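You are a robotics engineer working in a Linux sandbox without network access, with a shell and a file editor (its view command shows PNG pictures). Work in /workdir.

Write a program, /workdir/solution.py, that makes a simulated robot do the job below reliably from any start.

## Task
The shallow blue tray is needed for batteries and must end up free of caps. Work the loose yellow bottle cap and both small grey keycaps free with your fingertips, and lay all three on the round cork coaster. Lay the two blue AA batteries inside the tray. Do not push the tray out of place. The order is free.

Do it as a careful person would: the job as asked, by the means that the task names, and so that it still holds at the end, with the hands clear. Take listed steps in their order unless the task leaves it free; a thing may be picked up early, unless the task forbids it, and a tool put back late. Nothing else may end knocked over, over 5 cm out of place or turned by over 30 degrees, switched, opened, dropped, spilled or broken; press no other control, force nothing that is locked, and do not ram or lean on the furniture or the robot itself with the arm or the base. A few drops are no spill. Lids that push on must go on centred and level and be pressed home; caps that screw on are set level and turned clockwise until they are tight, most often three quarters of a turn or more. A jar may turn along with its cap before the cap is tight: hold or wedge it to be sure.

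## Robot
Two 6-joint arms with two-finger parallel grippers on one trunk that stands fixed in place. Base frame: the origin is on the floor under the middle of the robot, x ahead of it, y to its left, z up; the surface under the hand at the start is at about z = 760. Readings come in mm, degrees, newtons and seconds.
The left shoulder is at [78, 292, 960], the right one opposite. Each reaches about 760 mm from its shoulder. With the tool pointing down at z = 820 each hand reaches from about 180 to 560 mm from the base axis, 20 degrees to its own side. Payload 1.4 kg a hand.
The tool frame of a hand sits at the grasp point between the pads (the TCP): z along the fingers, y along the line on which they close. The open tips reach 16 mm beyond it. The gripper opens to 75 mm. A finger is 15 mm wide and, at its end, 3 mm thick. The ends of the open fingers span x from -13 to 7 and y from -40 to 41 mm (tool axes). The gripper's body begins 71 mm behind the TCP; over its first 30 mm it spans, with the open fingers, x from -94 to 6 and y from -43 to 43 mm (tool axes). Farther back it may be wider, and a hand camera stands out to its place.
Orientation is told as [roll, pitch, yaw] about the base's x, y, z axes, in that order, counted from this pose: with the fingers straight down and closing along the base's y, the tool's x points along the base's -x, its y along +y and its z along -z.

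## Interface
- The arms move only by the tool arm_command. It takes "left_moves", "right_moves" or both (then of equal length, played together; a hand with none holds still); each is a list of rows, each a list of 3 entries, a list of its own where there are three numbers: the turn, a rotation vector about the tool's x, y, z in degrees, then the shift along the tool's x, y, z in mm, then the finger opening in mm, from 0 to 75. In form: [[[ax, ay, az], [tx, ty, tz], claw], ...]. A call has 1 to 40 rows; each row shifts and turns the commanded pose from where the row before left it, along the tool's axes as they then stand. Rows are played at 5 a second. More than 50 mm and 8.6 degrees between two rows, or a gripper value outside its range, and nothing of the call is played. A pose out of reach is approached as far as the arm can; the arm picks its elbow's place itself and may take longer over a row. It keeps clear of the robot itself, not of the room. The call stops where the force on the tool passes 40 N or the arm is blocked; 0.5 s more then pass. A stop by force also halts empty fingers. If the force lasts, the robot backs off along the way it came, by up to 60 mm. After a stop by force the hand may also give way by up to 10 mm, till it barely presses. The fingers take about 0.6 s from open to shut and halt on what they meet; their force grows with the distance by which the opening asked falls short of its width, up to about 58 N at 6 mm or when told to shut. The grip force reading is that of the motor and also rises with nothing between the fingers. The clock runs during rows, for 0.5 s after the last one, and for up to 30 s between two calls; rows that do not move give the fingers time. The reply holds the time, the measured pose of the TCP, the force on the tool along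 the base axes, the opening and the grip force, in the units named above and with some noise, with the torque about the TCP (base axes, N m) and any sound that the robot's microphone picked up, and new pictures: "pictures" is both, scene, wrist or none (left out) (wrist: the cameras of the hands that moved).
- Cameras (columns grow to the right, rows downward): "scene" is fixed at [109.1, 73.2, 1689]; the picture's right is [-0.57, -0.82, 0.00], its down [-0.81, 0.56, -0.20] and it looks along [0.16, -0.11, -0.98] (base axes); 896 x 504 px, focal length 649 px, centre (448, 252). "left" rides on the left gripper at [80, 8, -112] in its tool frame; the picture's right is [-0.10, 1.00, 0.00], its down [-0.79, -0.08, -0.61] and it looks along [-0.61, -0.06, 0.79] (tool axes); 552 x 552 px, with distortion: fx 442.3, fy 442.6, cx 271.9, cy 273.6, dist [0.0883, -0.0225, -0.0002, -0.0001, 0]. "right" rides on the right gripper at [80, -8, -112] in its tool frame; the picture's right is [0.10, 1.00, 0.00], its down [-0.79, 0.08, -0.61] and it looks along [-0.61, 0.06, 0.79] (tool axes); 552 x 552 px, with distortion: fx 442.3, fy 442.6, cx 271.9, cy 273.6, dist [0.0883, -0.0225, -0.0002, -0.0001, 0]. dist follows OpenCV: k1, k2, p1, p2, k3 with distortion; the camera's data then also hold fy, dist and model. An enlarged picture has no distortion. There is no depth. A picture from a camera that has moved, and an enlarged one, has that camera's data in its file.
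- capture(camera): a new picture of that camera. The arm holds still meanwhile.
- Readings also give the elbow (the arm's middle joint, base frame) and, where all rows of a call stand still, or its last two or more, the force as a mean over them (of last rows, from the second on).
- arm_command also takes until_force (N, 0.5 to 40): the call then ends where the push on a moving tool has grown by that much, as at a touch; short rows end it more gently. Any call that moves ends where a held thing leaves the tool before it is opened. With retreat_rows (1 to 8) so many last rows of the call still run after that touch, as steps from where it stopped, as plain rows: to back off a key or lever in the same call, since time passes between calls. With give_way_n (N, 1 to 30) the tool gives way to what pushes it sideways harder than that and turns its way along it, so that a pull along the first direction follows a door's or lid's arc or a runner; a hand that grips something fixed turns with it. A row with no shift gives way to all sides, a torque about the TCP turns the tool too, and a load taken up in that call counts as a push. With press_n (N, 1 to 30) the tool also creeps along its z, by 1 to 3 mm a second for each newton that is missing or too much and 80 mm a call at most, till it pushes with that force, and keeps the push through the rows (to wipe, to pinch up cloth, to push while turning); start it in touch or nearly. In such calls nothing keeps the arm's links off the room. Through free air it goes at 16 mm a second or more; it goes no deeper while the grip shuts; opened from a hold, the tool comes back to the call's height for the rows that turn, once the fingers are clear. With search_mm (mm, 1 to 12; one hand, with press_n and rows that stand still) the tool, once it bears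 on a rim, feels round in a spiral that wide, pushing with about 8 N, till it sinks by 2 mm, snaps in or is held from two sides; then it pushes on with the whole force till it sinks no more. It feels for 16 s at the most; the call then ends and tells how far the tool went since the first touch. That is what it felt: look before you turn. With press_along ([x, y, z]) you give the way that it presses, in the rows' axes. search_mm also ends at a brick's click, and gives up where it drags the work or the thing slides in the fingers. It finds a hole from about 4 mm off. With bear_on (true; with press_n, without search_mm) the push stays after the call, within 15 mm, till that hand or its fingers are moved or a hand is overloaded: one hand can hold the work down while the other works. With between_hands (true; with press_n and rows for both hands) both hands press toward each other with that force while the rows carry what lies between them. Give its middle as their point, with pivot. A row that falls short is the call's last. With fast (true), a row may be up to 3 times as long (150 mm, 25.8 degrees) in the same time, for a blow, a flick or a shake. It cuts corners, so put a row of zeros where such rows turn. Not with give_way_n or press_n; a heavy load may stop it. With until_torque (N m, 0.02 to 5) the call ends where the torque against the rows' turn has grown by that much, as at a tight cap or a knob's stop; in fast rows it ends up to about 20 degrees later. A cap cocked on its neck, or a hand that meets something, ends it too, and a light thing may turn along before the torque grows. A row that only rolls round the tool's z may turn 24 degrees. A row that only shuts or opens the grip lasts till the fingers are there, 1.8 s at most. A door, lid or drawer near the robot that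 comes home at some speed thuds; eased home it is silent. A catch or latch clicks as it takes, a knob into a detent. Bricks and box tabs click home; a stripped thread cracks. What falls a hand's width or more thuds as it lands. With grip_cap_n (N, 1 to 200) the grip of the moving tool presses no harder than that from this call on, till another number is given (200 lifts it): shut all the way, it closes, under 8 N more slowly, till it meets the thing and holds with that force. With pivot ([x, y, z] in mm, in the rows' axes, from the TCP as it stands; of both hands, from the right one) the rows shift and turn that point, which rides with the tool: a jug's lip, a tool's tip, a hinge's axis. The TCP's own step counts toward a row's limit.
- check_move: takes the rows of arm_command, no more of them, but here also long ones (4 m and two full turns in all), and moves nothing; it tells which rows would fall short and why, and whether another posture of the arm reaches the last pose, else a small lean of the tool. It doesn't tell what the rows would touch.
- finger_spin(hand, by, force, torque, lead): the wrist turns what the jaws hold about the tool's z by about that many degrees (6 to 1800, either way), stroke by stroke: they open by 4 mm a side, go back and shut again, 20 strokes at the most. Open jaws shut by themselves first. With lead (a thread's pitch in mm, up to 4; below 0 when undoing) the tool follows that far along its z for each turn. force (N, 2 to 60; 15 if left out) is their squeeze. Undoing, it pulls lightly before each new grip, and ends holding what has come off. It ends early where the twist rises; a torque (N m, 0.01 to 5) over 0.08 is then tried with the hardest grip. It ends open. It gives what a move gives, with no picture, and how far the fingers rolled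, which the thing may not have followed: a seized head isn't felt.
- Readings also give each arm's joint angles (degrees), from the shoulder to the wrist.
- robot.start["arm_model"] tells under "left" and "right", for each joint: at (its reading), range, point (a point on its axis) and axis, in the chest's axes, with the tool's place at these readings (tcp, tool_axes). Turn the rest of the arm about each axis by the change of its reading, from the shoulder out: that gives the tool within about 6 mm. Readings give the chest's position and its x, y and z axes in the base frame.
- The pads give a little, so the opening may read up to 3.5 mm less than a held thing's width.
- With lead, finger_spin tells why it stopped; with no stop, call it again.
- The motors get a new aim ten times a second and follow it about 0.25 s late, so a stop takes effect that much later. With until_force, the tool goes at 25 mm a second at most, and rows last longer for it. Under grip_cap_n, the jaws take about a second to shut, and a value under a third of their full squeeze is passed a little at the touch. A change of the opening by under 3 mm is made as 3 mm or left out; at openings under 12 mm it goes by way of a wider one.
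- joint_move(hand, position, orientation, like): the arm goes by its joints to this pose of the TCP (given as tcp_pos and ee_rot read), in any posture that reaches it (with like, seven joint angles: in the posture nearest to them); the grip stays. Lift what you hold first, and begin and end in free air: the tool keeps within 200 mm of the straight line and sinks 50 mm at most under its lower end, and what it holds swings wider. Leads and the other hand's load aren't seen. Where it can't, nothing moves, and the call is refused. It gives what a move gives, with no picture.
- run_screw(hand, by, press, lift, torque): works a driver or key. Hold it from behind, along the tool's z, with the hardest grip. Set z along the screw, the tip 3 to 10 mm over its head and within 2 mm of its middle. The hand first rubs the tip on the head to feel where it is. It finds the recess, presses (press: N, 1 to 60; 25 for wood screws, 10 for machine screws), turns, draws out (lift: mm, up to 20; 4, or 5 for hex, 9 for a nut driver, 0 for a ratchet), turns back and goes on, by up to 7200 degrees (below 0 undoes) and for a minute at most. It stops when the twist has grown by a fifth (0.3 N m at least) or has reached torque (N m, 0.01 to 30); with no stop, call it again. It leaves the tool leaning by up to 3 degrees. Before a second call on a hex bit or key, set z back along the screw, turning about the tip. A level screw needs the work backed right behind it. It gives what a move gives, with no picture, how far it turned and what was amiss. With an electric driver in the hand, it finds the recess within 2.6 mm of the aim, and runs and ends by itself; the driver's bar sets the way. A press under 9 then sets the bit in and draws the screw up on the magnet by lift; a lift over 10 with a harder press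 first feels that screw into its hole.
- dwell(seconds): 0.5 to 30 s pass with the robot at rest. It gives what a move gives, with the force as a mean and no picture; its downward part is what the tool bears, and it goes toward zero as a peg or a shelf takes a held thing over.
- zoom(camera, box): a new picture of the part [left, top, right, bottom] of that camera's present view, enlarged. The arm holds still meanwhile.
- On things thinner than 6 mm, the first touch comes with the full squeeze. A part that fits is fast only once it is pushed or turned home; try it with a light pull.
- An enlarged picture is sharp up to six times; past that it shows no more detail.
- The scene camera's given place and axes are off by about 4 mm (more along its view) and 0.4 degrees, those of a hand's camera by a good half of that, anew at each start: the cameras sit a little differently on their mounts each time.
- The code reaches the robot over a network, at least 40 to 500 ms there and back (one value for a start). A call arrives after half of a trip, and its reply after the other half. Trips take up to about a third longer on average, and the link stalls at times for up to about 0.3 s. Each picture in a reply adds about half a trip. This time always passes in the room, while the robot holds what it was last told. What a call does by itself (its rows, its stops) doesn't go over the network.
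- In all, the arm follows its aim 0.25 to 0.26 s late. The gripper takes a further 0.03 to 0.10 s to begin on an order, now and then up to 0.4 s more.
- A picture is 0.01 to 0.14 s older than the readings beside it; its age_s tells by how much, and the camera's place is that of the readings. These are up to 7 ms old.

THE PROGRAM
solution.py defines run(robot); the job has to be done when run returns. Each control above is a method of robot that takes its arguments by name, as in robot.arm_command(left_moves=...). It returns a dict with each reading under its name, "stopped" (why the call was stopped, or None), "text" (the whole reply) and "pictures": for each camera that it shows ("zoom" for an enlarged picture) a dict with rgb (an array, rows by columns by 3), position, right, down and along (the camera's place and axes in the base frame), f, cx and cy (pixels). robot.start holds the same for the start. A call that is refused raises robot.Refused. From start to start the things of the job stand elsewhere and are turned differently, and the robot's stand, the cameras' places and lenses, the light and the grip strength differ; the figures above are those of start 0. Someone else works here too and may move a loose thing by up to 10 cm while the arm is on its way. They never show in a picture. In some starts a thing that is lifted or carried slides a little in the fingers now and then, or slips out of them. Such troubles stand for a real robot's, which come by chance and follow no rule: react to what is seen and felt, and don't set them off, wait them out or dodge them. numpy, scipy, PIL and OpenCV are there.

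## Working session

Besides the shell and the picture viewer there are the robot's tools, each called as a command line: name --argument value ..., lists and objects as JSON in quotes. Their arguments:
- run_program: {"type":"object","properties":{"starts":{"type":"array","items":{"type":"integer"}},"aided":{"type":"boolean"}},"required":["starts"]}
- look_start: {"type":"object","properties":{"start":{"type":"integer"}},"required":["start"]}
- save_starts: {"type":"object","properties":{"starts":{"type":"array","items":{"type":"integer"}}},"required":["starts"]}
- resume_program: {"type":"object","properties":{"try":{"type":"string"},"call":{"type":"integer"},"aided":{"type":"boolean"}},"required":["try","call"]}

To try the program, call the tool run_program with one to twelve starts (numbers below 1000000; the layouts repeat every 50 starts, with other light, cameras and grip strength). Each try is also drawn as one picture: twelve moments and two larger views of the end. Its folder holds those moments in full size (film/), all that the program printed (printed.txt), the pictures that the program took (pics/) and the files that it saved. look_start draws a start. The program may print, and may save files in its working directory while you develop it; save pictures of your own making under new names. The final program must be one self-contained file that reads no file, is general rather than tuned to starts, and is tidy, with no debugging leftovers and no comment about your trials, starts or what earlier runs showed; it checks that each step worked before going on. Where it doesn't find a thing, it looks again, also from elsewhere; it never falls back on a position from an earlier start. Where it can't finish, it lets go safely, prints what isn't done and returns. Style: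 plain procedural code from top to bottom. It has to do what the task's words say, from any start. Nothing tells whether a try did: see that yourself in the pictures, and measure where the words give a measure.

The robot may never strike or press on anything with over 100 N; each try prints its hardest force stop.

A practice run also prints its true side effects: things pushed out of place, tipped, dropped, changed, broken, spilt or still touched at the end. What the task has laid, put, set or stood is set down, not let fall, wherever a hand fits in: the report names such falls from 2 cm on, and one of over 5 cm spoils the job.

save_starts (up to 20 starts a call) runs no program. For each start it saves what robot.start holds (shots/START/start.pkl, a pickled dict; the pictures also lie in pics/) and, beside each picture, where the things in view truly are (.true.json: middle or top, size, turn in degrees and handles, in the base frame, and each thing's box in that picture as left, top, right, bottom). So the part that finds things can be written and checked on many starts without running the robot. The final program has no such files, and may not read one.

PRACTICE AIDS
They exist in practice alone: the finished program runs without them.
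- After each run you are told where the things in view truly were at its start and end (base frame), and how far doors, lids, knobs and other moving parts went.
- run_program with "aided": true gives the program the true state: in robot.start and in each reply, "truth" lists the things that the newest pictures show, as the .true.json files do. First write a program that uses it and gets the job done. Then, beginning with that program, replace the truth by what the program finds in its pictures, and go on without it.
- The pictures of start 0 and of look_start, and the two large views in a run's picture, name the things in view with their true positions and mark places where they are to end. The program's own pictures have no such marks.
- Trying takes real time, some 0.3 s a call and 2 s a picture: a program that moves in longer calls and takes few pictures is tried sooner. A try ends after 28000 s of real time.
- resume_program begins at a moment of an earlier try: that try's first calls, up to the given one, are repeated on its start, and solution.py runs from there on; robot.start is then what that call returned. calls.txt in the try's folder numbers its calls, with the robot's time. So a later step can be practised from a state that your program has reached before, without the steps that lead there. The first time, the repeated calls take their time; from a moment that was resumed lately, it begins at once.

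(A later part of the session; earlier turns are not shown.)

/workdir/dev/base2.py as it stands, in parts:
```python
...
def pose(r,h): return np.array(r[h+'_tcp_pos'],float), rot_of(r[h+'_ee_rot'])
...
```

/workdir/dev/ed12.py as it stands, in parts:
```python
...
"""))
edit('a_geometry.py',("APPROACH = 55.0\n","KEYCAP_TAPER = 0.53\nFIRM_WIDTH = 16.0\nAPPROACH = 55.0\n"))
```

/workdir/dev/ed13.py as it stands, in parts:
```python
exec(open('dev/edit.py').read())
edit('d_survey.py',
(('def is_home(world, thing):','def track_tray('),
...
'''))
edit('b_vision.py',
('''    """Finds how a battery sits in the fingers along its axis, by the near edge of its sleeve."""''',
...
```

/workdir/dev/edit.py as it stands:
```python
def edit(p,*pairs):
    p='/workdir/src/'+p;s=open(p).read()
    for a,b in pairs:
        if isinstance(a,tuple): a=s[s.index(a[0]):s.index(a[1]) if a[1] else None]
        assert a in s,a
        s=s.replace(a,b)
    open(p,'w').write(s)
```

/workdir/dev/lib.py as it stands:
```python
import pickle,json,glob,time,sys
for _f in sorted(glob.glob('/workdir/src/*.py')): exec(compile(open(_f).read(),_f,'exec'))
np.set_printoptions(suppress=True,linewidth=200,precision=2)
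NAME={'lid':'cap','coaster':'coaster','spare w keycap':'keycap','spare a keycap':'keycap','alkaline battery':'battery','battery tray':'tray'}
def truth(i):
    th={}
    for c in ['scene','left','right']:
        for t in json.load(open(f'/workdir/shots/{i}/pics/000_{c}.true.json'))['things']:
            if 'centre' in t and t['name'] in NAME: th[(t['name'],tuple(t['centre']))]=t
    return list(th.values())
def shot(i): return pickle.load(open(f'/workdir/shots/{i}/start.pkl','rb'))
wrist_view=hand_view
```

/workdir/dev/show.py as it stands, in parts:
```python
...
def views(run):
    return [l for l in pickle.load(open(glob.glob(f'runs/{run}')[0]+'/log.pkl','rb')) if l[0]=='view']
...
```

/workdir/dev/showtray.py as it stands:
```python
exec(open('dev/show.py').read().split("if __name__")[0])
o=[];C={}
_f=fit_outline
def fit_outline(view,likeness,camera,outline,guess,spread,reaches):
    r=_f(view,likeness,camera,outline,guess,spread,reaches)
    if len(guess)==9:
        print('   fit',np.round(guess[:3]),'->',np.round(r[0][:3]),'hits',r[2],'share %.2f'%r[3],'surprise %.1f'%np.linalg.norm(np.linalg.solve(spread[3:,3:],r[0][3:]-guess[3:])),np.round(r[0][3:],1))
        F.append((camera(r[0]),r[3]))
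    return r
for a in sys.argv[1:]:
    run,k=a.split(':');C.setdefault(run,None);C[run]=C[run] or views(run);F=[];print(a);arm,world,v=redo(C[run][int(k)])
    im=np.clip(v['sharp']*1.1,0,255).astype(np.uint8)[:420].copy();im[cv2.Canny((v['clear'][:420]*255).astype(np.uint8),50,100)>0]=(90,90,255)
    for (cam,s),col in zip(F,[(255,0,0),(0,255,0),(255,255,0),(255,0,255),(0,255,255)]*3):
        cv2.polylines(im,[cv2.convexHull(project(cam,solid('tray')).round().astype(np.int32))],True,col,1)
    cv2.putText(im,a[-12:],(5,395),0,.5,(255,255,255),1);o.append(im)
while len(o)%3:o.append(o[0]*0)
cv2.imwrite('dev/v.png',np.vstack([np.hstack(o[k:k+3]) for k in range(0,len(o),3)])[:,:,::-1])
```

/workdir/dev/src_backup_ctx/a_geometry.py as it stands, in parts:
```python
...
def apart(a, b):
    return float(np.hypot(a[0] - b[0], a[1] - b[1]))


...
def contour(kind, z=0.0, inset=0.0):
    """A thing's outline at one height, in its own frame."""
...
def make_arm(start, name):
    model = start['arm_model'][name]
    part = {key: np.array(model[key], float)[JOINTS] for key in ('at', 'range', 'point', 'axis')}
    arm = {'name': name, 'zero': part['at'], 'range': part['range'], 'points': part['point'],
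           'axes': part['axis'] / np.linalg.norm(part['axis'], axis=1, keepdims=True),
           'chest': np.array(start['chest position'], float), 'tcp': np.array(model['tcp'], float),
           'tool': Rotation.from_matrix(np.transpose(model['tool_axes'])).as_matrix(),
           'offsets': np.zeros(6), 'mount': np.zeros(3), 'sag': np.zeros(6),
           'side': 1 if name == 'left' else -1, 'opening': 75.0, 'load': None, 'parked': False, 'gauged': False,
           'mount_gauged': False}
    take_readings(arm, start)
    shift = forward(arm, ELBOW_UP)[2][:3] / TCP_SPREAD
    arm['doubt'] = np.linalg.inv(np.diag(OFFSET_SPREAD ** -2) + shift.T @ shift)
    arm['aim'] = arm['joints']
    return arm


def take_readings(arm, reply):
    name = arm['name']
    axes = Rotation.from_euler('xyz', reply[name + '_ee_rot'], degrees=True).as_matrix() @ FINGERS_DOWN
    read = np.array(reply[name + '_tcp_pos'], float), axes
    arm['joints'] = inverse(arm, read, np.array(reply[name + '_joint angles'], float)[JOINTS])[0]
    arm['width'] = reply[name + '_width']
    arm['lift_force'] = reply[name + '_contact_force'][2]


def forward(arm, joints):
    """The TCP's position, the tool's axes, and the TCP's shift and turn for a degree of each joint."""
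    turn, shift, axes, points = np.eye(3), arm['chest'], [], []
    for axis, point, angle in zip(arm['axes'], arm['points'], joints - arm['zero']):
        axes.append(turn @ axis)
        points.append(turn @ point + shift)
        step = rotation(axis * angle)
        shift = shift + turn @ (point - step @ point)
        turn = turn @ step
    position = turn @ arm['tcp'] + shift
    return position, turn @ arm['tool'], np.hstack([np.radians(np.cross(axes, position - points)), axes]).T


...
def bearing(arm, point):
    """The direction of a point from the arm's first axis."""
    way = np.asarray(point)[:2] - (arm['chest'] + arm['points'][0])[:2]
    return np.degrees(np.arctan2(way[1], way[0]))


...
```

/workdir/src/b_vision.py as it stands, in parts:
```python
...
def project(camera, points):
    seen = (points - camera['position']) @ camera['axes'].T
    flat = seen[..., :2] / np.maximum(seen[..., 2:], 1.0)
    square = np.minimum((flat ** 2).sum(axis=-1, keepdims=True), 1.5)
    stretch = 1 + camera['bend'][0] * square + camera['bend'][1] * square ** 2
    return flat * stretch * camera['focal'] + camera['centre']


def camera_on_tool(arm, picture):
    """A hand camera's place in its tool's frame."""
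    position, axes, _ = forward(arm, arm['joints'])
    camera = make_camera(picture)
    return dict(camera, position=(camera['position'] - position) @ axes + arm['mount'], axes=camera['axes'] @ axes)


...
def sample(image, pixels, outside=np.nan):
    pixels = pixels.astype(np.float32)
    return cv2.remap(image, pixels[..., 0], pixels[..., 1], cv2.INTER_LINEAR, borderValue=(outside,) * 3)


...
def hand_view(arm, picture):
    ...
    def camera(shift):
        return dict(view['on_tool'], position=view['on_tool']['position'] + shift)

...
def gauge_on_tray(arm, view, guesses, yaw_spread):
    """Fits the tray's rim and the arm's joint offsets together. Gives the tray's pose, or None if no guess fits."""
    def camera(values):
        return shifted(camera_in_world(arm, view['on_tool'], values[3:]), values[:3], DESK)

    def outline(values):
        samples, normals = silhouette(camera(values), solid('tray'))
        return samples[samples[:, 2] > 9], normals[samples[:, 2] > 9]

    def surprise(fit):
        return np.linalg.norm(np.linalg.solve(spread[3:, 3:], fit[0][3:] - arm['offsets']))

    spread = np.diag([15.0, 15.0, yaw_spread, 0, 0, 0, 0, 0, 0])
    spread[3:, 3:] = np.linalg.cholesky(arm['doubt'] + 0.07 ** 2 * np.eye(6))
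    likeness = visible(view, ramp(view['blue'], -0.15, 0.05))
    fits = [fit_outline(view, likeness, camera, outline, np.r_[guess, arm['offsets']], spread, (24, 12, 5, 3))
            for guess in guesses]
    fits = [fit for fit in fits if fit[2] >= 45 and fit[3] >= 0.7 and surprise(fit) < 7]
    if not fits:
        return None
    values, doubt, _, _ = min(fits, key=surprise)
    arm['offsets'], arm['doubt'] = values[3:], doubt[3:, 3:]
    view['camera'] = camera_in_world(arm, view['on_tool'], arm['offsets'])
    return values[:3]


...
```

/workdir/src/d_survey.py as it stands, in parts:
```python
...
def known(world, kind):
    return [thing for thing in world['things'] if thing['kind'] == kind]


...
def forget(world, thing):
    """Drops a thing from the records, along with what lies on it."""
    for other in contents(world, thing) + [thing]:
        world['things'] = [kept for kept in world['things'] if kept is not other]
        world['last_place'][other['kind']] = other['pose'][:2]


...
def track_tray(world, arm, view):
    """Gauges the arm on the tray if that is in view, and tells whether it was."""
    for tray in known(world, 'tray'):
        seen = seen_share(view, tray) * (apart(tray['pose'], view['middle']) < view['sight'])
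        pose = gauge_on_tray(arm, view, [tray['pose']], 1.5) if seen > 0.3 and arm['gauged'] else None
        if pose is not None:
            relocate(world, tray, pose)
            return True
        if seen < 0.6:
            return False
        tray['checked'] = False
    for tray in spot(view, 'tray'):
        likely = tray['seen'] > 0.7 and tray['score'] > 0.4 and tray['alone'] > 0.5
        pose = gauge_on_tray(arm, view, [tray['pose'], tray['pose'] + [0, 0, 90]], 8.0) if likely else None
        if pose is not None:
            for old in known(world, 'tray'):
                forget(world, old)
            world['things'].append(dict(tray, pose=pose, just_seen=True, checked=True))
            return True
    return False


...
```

View /workdir/dev/v.png

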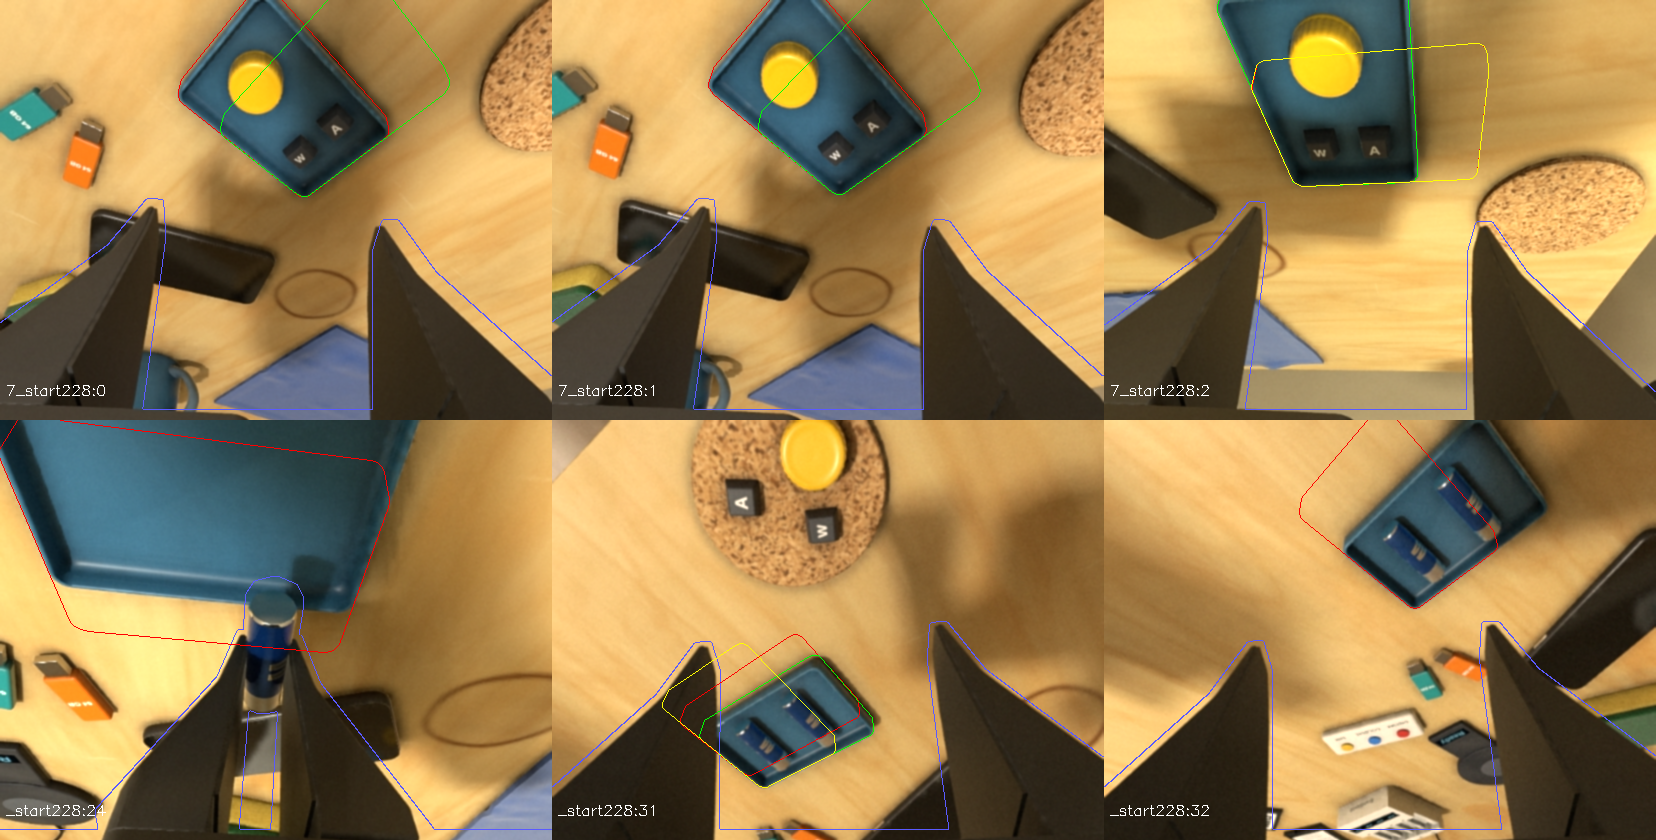

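```bash
cd /workdir && export OMP_NUM_THREADS=1 OPENBLAS_NUM_THREADS=1 && nproc && ls runs | cut -d_ -f1 | uniq -c | tr '\n' ' ' && cat > dev/traystat.py <<'P'
exec(open('dev/show.py').read().split("if __name__")[0])
from multiprocessing import Pool
_f=fit_outline
F=[]
def fit_outline(view,likeness,camera,outline,guess,spread,reaches):
    r=_f(view,likeness,camera,outline,guess,spread,reaches)
    if len(guess)==9:
        cam=camera(r[0])
        def band(insets):
            P=[]
            for i in insets:
                c=contour('tray',14.0,i);n=np.roll(c,1,0)
                for a,b in zip(c,n):
                    L=np.linalg.norm(a-b)
                    P+=[a+(b-a)*t for t in np.arange(0,1,3/max(L,3))] if L>4 else []
            v=sample(likeness,project(cam,np.array(P))[None])[0];v=v[np.isfinite(v)]
            return v.mean() if len(v) else np.nan
        F.append((guess[2],r[0][2],r[2],r[3],np.linalg.norm(np.linalg.solve(spread[3:,3:],r[0][3:]-guess[3:])),spread[2,2],band([4,8]),band([-10,-14])))
    return r
def job(run):
    out=[]
    try: V=views(run)
    except Exception: return out
    for k,l in enumerate(V):
        F.clear()
        try:
            arm=copy.deepcopy(l[1]);world=copy.deepcopy(l[2]);world['arms']=[arm];v=hand_view(arm,arm['picture']);track_tray(world,arm,v)
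        except Exception as e: continue
        out+=[(run,k)+f for f in F]
    return out
if __name__=='__main__':
    runs=[r.split('/')[-1] for p in sys.argv[1:] for r in sorted(glob.glob('runs/'+p)) if os.path.exists(r+'/log.pkl')]
    with Pool(os.cpu_count()) as p: R=sum(p.map(job,runs,1),[])
    pickle.dump(R,open('dev/traystat.pkl','wb'));print(len(runs),len(R))
P
time python dev/traystat.py '01[5-9]*' '02*'
```

```text
1
      1 004       2 005       1 006       1 007       1 008       2 009       3 010       4 011       1 012       1 013       6 014       8 015      10 016       1 017       1 018       4 019       5 020       8 021       6 022      10 023       4 024       5 025      10 026       8 027       1 9a       1 9b 68 1995
real	2m23.445s
user	4m35.704s
sys	0m4.409s
```

```bash
cd /workdir && python - <<'P'
import pickle,numpy as np
R=pickle.load(open('dev/traystat.pkl','rb'))
A=np.array([r[2:] for r in R]);w=np.abs((A[:,1]+90)%180-90)>20
ok=(A[:,2]>=45)&(A[:,3]>=.7)&(A[:,4]<7)
np.set_printoptions(suppress=True,precision=2,linewidth=200)
for name,m in(('right tracked',ok&~w&(A[:,5]<2)),('right spotted',ok&~w&(A[:,5]>2)),('wrong',ok&w)):
    print(name,m.sum())
    for c,n in((2,'hits'),(3,'share'),(4,'surp'),(6,'in'),(7,'out')): print('  ',n,np.nanpercentile(A[m,c],[0,1,5,25,50,75,95,99,100]))
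for i in np.where(ok&w)[0]: print(R[i][:2],A[i])
print()
for i in np.where(ok&~w&((A[:,3]<.8)|(A[:,6]-A[:,7]<.8)))[0]: print(R[i][:2],A[i])
P
```

```text
right tracked 1399
   hits [ 45.    51.98  63.   103.   141.   172.   202.   223.02 235.  ]
   share [0.78 0.9  0.96 0.99 1.   1.   1.   1.01 1.04]
   surp [0.02 0.09 0.22 0.59 1.02 1.62 2.63 3.99 5.95]
   in [0.84 0.89 0.93 0.98 1.   1.   1.   1.   1.  ]
   out [0.   0.   0.   0.   0.   0.   0.02 0.06 0.11]
right spotted 245
   hits [ 53.    70.84  95.    99.   102.   105.   130.   172.12 203.  ]
   share [0.98 0.98 0.99 1.   1.   1.   1.   1.   1.02]
   surp [0.09 0.14 0.31 0.7  1.08 1.86 3.14 3.55 5.31]
   in [0.95 0.98 0.99 1.   1.   1.   1.   1.   1.  ]
   out [0. 0. 0. 0. 0. 0. 0. 0. 0.]
wrong 196
   hits [50.   55.9  70.75 75.   77.   79.   81.   83.   84.  ]
   share [0.7  0.71 0.71 0.73 0.74 0.74 0.76 0.88 0.94]
   surp [0.23 0.29 0.58 0.74 2.16 2.46 2.87 3.43 3.57]
   in [0.51 0.52 0.53 0.57 0.62 0.68 0.76 0.78 0.8 ]
   out [0.08 0.09 0.11 0.12 0.13 0.17 0.2  0.24 0.29]
('015_start11', 0) [90.   90.33 79.    0.72  2.03  8.    0.61  0.11]
('015_start11', 1) [90.   89.24 76.    0.75  0.69  8.    0.58  0.12]
('015_start11', 4) [90.   86.95 79.    0.74  2.29  8.    0.68  0.21]
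('015_start12', 0) [90.   86.24 76.    0.73  2.07  8.    0.64  0.18]
('015_start12', 1) [90.   92.97 73.    0.74  2.79  8.    0.51  0.12]
('015_start12', 4) [84.   85.64 74.    0.75  0.72  8.    0.65  0.15]
('015_start13', 0) [90.   87.3  79.    0.75  2.62  8.    0.68  0.19]
('015_start13', 4) [90.   88.56 76.    0.75  0.67  8.    0.64  0.17]
('015_start14', 1) [84.   86.99 72.    0.72  2.09  8.    0.52  0.11]
('015_start14', 4) [90.   88.49 81.    0.74  0.77  8.    0.76  0.15]
('015_start15', 0) [90.   89.67 76.    0.75  2.87  8.    0.62  0.17]
('015_start15', 1) [90.   90.48 75.    0.74  2.41  8.    0.53  0.12]
('015_start15', 4) [90.   89.72 75.    0.74  0.8   8.    0.64  0.17]
('015_start15', 5) [89.72 90.01 76.    0.76  1.06  1.5   0.67  0.13]
('015_start16', 0) [84.   85.61 77.    0.72  2.14  8.    0.58  0.12]
('015_start16', 1) [84.   85.74 75.    0.74  0.71  8.    0.57  0.11]
('015_start16', 4) [90.   91.44 81.    0.71  2.72  8.    0.75  0.15]
('015_start17', 0) [90.   90.89 77.    0.74  2.46  8.    0.55  0.14]
('015_start17', 1) [90.   89.43 76.    0.74  0.69  8.    0.57  0.12]
('015_start17', 4) [84.   84.47 78.    0.74  2.21  8.    0.66  0.29]
('015_start18', 1) [90.   88.41 77.    0.74  0.8   8.    0.6   0.12]
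('015_start18', 4) [90.   90.05 83.    0.72  2.3   8.    0.75  0.13]
('016_start19', 0) [90.   89.26 82.    0.72  2.58  8.    0.63  0.08]
('016_start19', 1) [90.   88.47 76.    0.73  0.68  8.    0.58  0.12]
('016_start20', 0) [90.   90.67 76.    0.74  2.94  8.    0.62  0.17]
('016_start20', 1) [84.   87.08 74.    0.73  2.41  8.    0.52  0.11]
('016_start20', 4) [90.   89.66 76.    0.74  0.88  8.    0.64  0.16]
('016_start21', 0) [96.   93.09 79.    0.72  2.34  8.    0.68  0.19]
('016_start21', 1) [90.   89.91 76.    0.72  2.45  8.    0.55  0.13]
('016_start21', 4) [90.   91.73 81.    0.73  0.8   8.    0.78  0.13]
('016_start22', 0) [90.   90.37 80.    0.73  2.24  8.    0.71  0.19]
('016_start22', 1) [96.   94.11 77.    0.72  2.25  8.    0.59  0.13]
('016_start22', 4) [90.   90.08 81.    0.74  0.73  8.    0.76  0.17]
('016_start23', 0) [90.   89.96 77.    0.71  2.42  8.    0.58  0.14]
('016_start23', 1) [90.   89.13 76.    0.73  0.65  8.    0.61  0.12]
('016_start23', 4) [90.   90.51 75.    0.7   2.77  8.    0.69  0.19]
('016_start24', 0) [90.   88.24 81.    0.73  2.46  8.    0.69  0.19]
('016_start24', 1) [90.   88.59 76.    0.74  2.12  8.    0.53  0.11]
('016_start24', 4) [90.   88.8  80.    0.74  0.71  8.    0.71  0.16]
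('016_start25', 0) [90.   92.78 77.    0.75  3.57  8.    0.55  0.12]
('016_start25', 1) [90.   92.37 77.    0.74  0.66  8.    0.6   0.12]
('016_start25', 2) [92.37 91.82 79.    0.73  1.11  1.5   0.55  0.1 ]
('016_start25', 4) [90.   89.94 73.    0.74  2.3   8.    0.62  0.17]
('016_start26', 1) [90.   93.16 77.    0.75  2.5   8.    0.52  0.13]
('016_start27', 0) [90.   91.21 82.    0.74  2.12  8.    0.66  0.11]
('016_start27', 1) [90.   89.99 77.    0.73  0.82  8.    0.59  0.12]
('016_start27', 4) [84.   83.92 78.    0.73  2.27  8.    0.66  0.21]
('016_start28', 1) [90.   89.35 82.    0.73  2.6   8.    0.61  0.11]
('016_start28', 4) [90.   90.85 70.    0.74  0.93  8.    0.63  0.15]
('016_start28', 32) [90.   89.94 56.    0.88  0.37  8.    0.7   0.22]
('016_start28', 33) [89.94 90.1  63.    0.74  0.38  1.5   0.64  0.16]
('016_start28', 34) [90.1  89.98 66.    0.73  0.29  1.5   0.64  0.16]
('016_start28', 35) [89.98 90.13 73.    0.75  0.5   1.5   0.64  0.16]
('016_start28', 36) [90.13 90.16 73.    0.74  0.6   1.5   0.64  0.18]
('016_start28', 37) [90.16 90.33 66.    0.75  0.36  1.5   0.63  0.16]
('019_start29', 0) [90.   88.62 78.    0.72  2.17  8.    0.6   0.13]
('019_start29', 1) [90.   87.75 75.    0.74  0.67  8.    0.58  0.12]
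('019_start29', 4) [90.   88.99 75.    0.73  2.09  8.    0.68  0.19]
('019_start30', 0) [90.   88.08 79.    0.74  2.28  8.    0.69  0.19]
('019_start30', 1) [84.   86.76 74.    0.73  2.32  8.    0.54  0.1 ]
('019_start30', 4) [90.   87.91 77.    0.74  0.69  8.    0.7   0.17]
('019_start31', 0) [90.   92.43 71.    0.73  2.06  8.    0.52  0.12]
('019_start31', 1) [90.   90.62 73.    0.73  0.75  8.    0.57  0.12]
('019_start32', 1) [90.   90.01 77.    0.72  2.09  8.    0.58  0.13]
('019_start32', 4) [90.   90.13 77.    0.73  0.9   8.    0.72  0.21]
('020_start29', 0) [90.   88.68 78.    0.72  2.28  8.    0.6   0.13]
('020_start29', 1) [90.   87.88 75.    0.74  0.66  8.    0.58  0.12]
('020_start29', 4) [90.   88.82 76.    0.73  2.58  8.    0.7   0.19]
('020_start32', 1) [90.   90.02 76.    0.72  2.11  8.    0.57  0.13]
('020_start32', 4) [90.   90.24 77.    0.73  0.74  8.    0.72  0.21]
('020_start33', 0) [90.   91.22 79.    0.72  2.7   8.    0.61  0.14]
('020_start33', 1) [90.   90.5  78.    0.74  0.74  8.    0.61  0.13]
('020_start33', 4) [90.   87.64 77.    0.71  2.24  8.    0.71  0.17]
('020_start34', 1) [90.   90.32 78.    0.74  0.76  8.    0.6   0.12]
('020_start34', 4) [90.   91.46 76.    0.74  2.62  8.    0.62  0.18]
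('020_start34', 8) [90.   89.71 79.    0.94  0.81  8.    0.68  0.16]
('020_start34', 9) [89.71 89.41 67.    0.74  0.24  1.5   0.54  0.11]
('020_start34', 10) [89.41 89.56 54.    0.74  0.23  1.5   0.55  0.09]
('020_start35', 0) [90.   93.94 78.    0.76  2.89  8.    0.56  0.13]
('020_start35', 1) [96.   93.84 75.    0.76  1.04  8.    0.56  0.13]
('020_start35', 4) [90.   89.73 72.    0.73  2.2   8.    0.63  0.16]
('021_start118', 1) [90.   88.33 77.    0.74  0.77  8.    0.58  0.12]
('021_start118', 4) [90.   89.95 81.    0.71  2.19  8.    0.73  0.15]
('021_start120', 0) [84.   86.99 74.    0.74  2.46  8.    0.53  0.11]
('021_start120', 1) [90.   87.72 76.    0.74  0.72  8.    0.57  0.12]
('021_start120', 4) [90.   90.57 75.    0.74  3.04  8.    0.62  0.17]
('021_start122', 0) [90.   90.38 79.    0.75  2.68  8.    0.66  0.2 ]
('021_start122', 1) [90.   92.91 75.    0.73  2.36  8.    0.52  0.13]
('021_start122', 4) [90.   92.01 79.    0.73  0.72  8.    0.73  0.16]
('021_start135', 0) [90.   94.15 76.    0.76  2.79  8.    0.55  0.13]
('021_start135', 1) [90.   92.8  76.    0.76  1.08  8.    0.56  0.13]
('021_start135', 4) [90.   89.83 71.    0.72  2.05  8.    0.62  0.17]
('021_start36', 2) [84.   87.4  75.    0.73  2.93  8.    0.55  0.11]
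('021_start36', 5) [90.   91.36 74.    0.75  1.87  8.    0.64  0.17]
('021_start37', 0) [90.   90.05 81.    0.74  2.59  8.    0.6   0.13]
('021_start37', 1) [90.   89.58 76.    0.75  0.74  8.    0.57  0.11]
('021_start37', 4) [90.   91.07 77.    0.71  2.77  8.    0.72  0.17]
('021_start38', 4) [90.   89.48 80.    0.73  0.95  8.    0.78  0.15]
('021_start39', 0) [90.   89.96 77.    0.73  2.55  8.    0.54  0.12]
('021_start39', 1) [90.   89.81 77.    0.73  0.9   8.    0.58  0.12]
('021_start39', 4) [90.   87.26 77.    0.75  2.88  8.    0.62  0.19]
('022_start104', 0) [84.   86.78 78.    0.72  2.15  8.    0.6   0.11]
('022_start104', 1) [90.   89.19 73.    0.73  0.71  8.    0.58  0.12]
('022_start104', 4) [90.   92.87 81.    0.72  3.44  8.    0.76  0.17]
('022_start114', 0) [90.   88.39 82.    0.73  2.22  8.    0.76  0.18]
('022_start114', 1) [84.   87.15 76.    0.73  2.41  8.    0.53  0.14]
('022_start114', 4) [90.   88.45 80.    0.73  0.71  8.    0.76  0.16]
('022_start121', 0) [96.   93.1  83.    0.74  2.23  8.    0.73  0.15]
('022_start121', 1) [90.   89.5  73.    0.72  2.03  8.    0.52  0.11]
('022_start121', 4) [90.   91.72 81.    0.73  0.77  8.    0.77  0.15]
('022_start122', 0) [90.   90.42 79.    0.75  2.66  8.    0.66  0.2 ]
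('022_start122', 1) [90.   92.86 74.    0.72  2.2   8.    0.53  0.14]
('022_start122', 4) [90.   90.74 79.    0.75  0.79  8.    0.73  0.17]
('022_start135', 0) [90.   94.   76.    0.76  2.82  8.    0.55  0.13]
('022_start135', 1) [90.   92.92 74.    0.76  1.08  8.    0.55  0.13]
('022_start135', 4) [90.   89.74 71.    0.72  2.24  8.    0.61  0.17]
('022_start172', 0) [90.   90.49 78.    0.74  2.38  8.    0.65  0.19]
('022_start172', 1) [96.   94.23 78.    0.73  2.45  8.    0.57  0.14]
('022_start172', 4) [90.   90.56 78.    0.74  0.81  8.    0.69  0.18]
('023_start114', 0) [90.   88.37 81.    0.72  2.22  8.    0.76  0.18]
('023_start114', 1) [84.   87.09 77.    0.73  2.27  8.    0.54  0.13]
('023_start114', 4) [90.   88.21 79.    0.73  0.69  8.    0.75  0.16]
('023_start200', 0) [90.   92.66 78.    0.71  2.46  8.    0.61  0.13]
('023_start200', 1) [90.   91.44 76.    0.75  0.71  8.    0.58  0.12]
('023_start200', 4) [96.   93.55 79.    0.73  2.74  8.    0.66  0.19]
('023_start201', 0) [90.   89.77 81.    0.71  2.42  8.    0.76  0.19]
('023_start201', 1) [-90.   -92.65  70.     0.77   3.43   8.     0.58   0.09]
('023_start201', 4) [90.   90.37 74.    0.74  0.67  8.    0.63  0.16]
('023_start202', 1) [90.   90.29 80.    0.73  1.23  8.    0.62  0.12]
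('023_start202', 4) [90.   88.67 76.    0.75  2.52  8.    0.62  0.17]
('023_start203', 1) [90.   89.01 80.    0.73  2.73  8.    0.58  0.12]
('023_start203', 4) [90.   88.35 77.    0.75  0.69  8.    0.66  0.17]
('023_start205', 0) [90.   90.3  81.    0.71  2.13  8.    0.68  0.11]
('023_start205', 1) [90.   91.1  76.    0.74  0.71  8.    0.61  0.12]
('023_start205', 2) [91.1  90.75 79.    0.73  0.85  1.5   0.55  0.1 ]
('023_start205', 4) [90.   88.65 77.    0.72  2.33  8.    0.7   0.18]
('023_start206', 0) [96.   93.91 84.    0.74  2.45  8.    0.69  0.12]
('023_start206', 1) [90.   92.33 78.    0.74  0.76  8.    0.63  0.12]
('023_start206', 4) [90.   87.05 80.    0.72  2.16  8.    0.72  0.17]
('023_start207', 0) [90.   92.27 75.    0.75  2.12  8.    0.54  0.13]
('023_start207', 1) [90.   88.26 74.    0.73  0.69  8.    0.57  0.11]
('023_start207', 4) [90.   89.54 79.    0.72  3.38  8.    0.77  0.19]
('023_start208', 0) [90.   88.45 77.    0.73  2.51  8.    0.54  0.12]
('023_start208', 1) [90.   88.12 76.    0.74  0.75  8.    0.57  0.12]
('023_start208', 4) [90.   89.13 78.    0.73  2.3   8.    0.67  0.19]
('023_start209', 0) [90.   87.58 80.    0.73  2.66  8.    0.66  0.19]
('023_start209', 1) [90.   90.   78.    0.74  2.58  8.    0.52  0.13]
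('023_start209', 4) [90.   87.57 82.    0.74  0.68  8.    0.75  0.16]
('024_start210', 4) [90.   90.73 77.    0.74  2.56  8.    0.66  0.21]
('024_start211', 0) [90.   86.99 77.    0.74  2.32  8.    0.64  0.2 ]
('024_start211', 1) [90.   90.1  79.    0.72  2.47  8.    0.6   0.12]
('024_start211', 4) [90.   88.7  73.    0.74  0.77  8.    0.64  0.16]
('024_start211', 6) [88.7  88.75 81.    0.74  0.52  1.5   0.65  0.13]
('024_start212', 0) [90.   86.17 78.    0.74  2.16  8.    0.68  0.19]
('024_start212', 1) [90.   92.63 73.    0.74  2.5   8.    0.54  0.11]
('024_start212', 4) [90.   87.48 76.    0.74  0.7   8.    0.67  0.18]
('024_start213', 0) [90.   91.   79.    0.75  2.75  8.    0.6   0.11]
('024_start213', 1) [90.   89.41 76.    0.74  0.7   8.    0.58  0.12]
('024_start213', 4) [90.   87.21 80.    0.73  2.56  8.    0.7   0.19]
('025_start212', 0) [90.   86.13 78.    0.74  2.32  8.    0.67  0.19]
('025_start212', 1) [90.   92.82 74.    0.75  2.72  8.    0.54  0.12]
('025_start212', 4) [84.   86.12 76.    0.74  0.7   8.    0.67  0.18]
('025_start213', 0) [90.   91.01 78.    0.74  2.49  8.    0.59  0.11]
('025_start213', 1) [90.   89.41 77.    0.75  0.74  8.    0.58  0.12]
('025_start213', 4) [90.   87.23 81.    0.73  2.72  8.    0.71  0.19]
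('025_start215', 0) [90.   90.38 75.    0.74  2.41  8.    0.52  0.11]
('025_start215', 1) [90.   89.54 75.    0.73  0.72  8.    0.57  0.12]
('025_start215', 4) [90.   89.33 76.    0.74  2.84  8.    0.62  0.17]
('025_start216', 0) [84.   85.38 78.    0.75  2.44  8.    0.54  0.12]
('025_start216', 1) [84.   85.25 75.    0.74  0.74  8.    0.56  0.11]
('025_start216', 4) [90.   91.63 81.    0.72  2.48  8.    0.76  0.15]
('025_start217', 0) [84.   84.48 78.    0.74  2.09  8.    0.67  0.28]
('025_start217', 1) [90.   90.64 79.    0.72  2.4   8.    0.6   0.12]
('025_start217', 4) [84.   85.32 78.    0.74  0.74  8.    0.68  0.19]
('027_start224', 0) [90.   88.49 80.    0.74  2.25  8.    0.64  0.18]
('027_start224', 1) [90.   88.52 75.    0.74  2.42  8.    0.52  0.12]
('027_start228', 0) [90.   89.62 75.    0.73  2.37  8.    0.53  0.12]
('027_start228', 1) [90.   88.36 75.    0.74  0.84  8.    0.56  0.11]
('027_start228', 31) [90.   89.29 50.    0.94  0.4   8.    0.8   0.23]
('027_start228', 32) [89.29 89.53 69.    0.75  0.5   1.5   0.63  0.19]
('027_start229', 0) [90.   88.27 80.    0.71  2.36  8.    0.64  0.12]
('027_start229', 1) [90.   87.91 76.    0.74  0.67  8.    0.6   0.12]
('027_start229', 4) [90.   88.71 75.    0.73  2.04  8.    0.66  0.19]
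('027_start230', 0) [90.   88.41 81.    0.74  2.29  8.    0.71  0.19]
('027_start230', 1) [84.   86.82 74.    0.73  2.21  8.    0.54  0.11]
('027_start230', 4) [90.   90.53 77.    0.73  0.64  8.    0.69  0.17]
('027_start231', 0) [90.   92.42 78.    0.74  2.55  8.    0.59  0.13]
('027_start231', 1) [90.   90.13 74.    0.73  0.71  8.    0.58  0.12]
('027_start232', 0) [90.   90.15 76.    0.72  2.21  8.    0.58  0.13]
('027_start232', 1) [90.   89.73 74.    0.73  0.69  8.    0.58  0.12]
('027_start232', 4) [90.   88.23 75.    0.74  2.79  8.    0.63  0.21]
('027_start233', 0) [90.   91.04 80.    0.73  2.84  8.    0.64  0.13]
('027_start233', 1) [90.   89.93 78.    0.74  0.7   8.    0.61  0.12]
('027_start233', 4) [90.   87.91 78.    0.71  1.95  8.    0.7   0.18]
('027_start234', 1) [90.   90.46 78.    0.74  0.74  8.    0.6   0.12]
('027_start234', 4) [90.   91.04 76.    0.75  2.92  8.    0.62  0.18]

('020_start33', 60) [-1.84 -1.96 51.    0.78  0.1   1.5   1.    0.  ]
```

```bash
cd /workdir && export OMP_NUM_THREADS=1 OPENBLAS_NUM_THREADS=1 && python - <<'P'
exec(open('dev/edit.py').read())
edit('b_vision.py',
("""fit[3] >= 0.7 and surprise(fit) < 7]""","""fit[3] >= 0.8 and surprise(fit) < 7]"""),
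("""min(fits, key=surprise)""","""max(fits, key=lambda fit: fit[2] - 5 * surprise(fit))"""))
import pickle,numpy as np,collections
R=pickle.load(open('dev/traystat.pkl','rb'))
G=collections.defaultdict(list)
for r in R:
    if r[4]>=45 and r[5]>=.8 and r[6]<7: G[r[:2]].append(r)
bad=0
for k,v in G.items():
    b=max(v,key=lambda r:r[4]-5*r[6])
    if abs((b[3]+90)%180-90)>20: bad+=1;print(k,v)
print(len(G),'views with a fit,',bad,'wrong')
P
python dev/showtray.py 016_start28:32 020_start34:8 027_start228:31
```

```text
1643 views with a fit, 0 wrong
016_start28:32
   fit [440.   2.  -0.] -> [451.   0.   0.] hits 26 share 0.37 surprise 0.3 [-0.4  0.1 -0.5 -4.9 -0.4  0.7]
   fit [475.  -2.   0.] -> [475.  -1.  -0.] hits 77 share 1.00 surprise 0.9 [-0.5  0.2 -0.8 -4.8 -0.4  0.6]
   fit [475.  -2.  90.] -> [457. -16.  90.] hits 56 share 0.88 surprise 0.4 [-0.6  0.  -0.4 -5.  -0.4  0.7]
020_start34:8
   fit [392. -53.  -0.] -> [379. -51.   0.] hits 33 share 0.37 surprise 0.5 [ 0.3 -0.  -0.2 -2.4  0.6  1.4]
   fit [412. -49.   0.] -> [410. -50.  -0.] hits 98 share 0.98 surprise 0.9 [ 0.2 -0.3  0.1 -2.5  0.3  0.9]
   fit [412. -49.  90.] -> [396. -34.  90.] hits 79 share 0.94 surprise 0.8 [ 0.2 -0.  -0.2 -2.5  0.7  1.4]
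027_start228:31
   fit [441.  -1.  -0.] -> [449.   1.   0.] hits 22 share 0.37 surprise 0.6 [-0.2 -0.6  0.7 -5.5 -0.3 -0.2]
   fit [470.   0.   0.] -> [470.  -0.  -1.] hits 66 share 1.00 surprise 1.3 [-0.3 -0.5  0.3 -5.4 -0.3 -0.3]
   fit [470.   0.  90.] -> [450. -14.  89.] hits 50 share 0.94 surprise 0.4 [-0.4 -0.8  1.  -5.7 -0.3 -0.1]
```

```bash
cd /workdir && export OMP_NUM_THREADS=1 OPENBLAS_NUM_THREADS=1 && python - <<'P'
exec(open('dev/edit.py').read())
edit('a_geometry.py',
("""           'offsets': np.zeros(6), 'mount': np.zeros(3), 'sag': np.zeros(6),
""","""           'offsets': np.zeros(6), 'bias': np.zeros(3), 'mount': np.zeros(3), 'sag': np.zeros(6),
"""),
("""    read = np.array(reply[name + '_tcp_pos'], float), axes
""","""    read = reply[name + '_tcp_pos'] + arm['bias'], axes
"""),
("""np.eye(3), arm['chest'], [], []""","""np.eye(3), arm['chest'] + arm['bias'], [], []"""),
("""(arm['chest'] + arm['points'][0])[:2]""","""(arm['chest'] + arm['bias'] + arm['points'][0])[:2]"""))
edit('b_vision.py',
("""    return dict(camera, position=(camera['position'] - position) @ axes + arm['mount'], axes=camera['axes'] @ axes)
""","""    place = (camera['position'] + arm['bias'] - position) @ axes + arm['mount']
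    return dict(camera, position=place, axes=camera['axes'] @ axes)
"""))
edit('d_survey.py',
("""            for old in known(world, 'tray'):
                forget(world, old)
""","""            for old in known(world, 'tray'):
                if not arm['gauged'] and apart(old['pose'], pose) < 50:
                    arm['bias'][:2] += old['pose'][:2] - pose[:2]
                    pose[:2] = old['pose'][:2]
                forget(world, old)
"""),
('''    """Gauges the arm on the tray if that is in view, and tells whether it was."""
''','''    """Gauges the arm on the tray if that is in view, and tells whether it was.

    An arm that sees it for the first time gets a bias, by which it agrees with the other arm on the tray's place.
    """
'''))
s=open('dev/show.py').read()
s=s.replace("arm=copy.deepcopy(l[1]);","arm=copy.deepcopy(l[1]);arm.setdefault('bias',np.zeros(3));")
open('dev/show.py','w').write(s)
P
bash dev/build.sh dev
```

```text
(no output)
```

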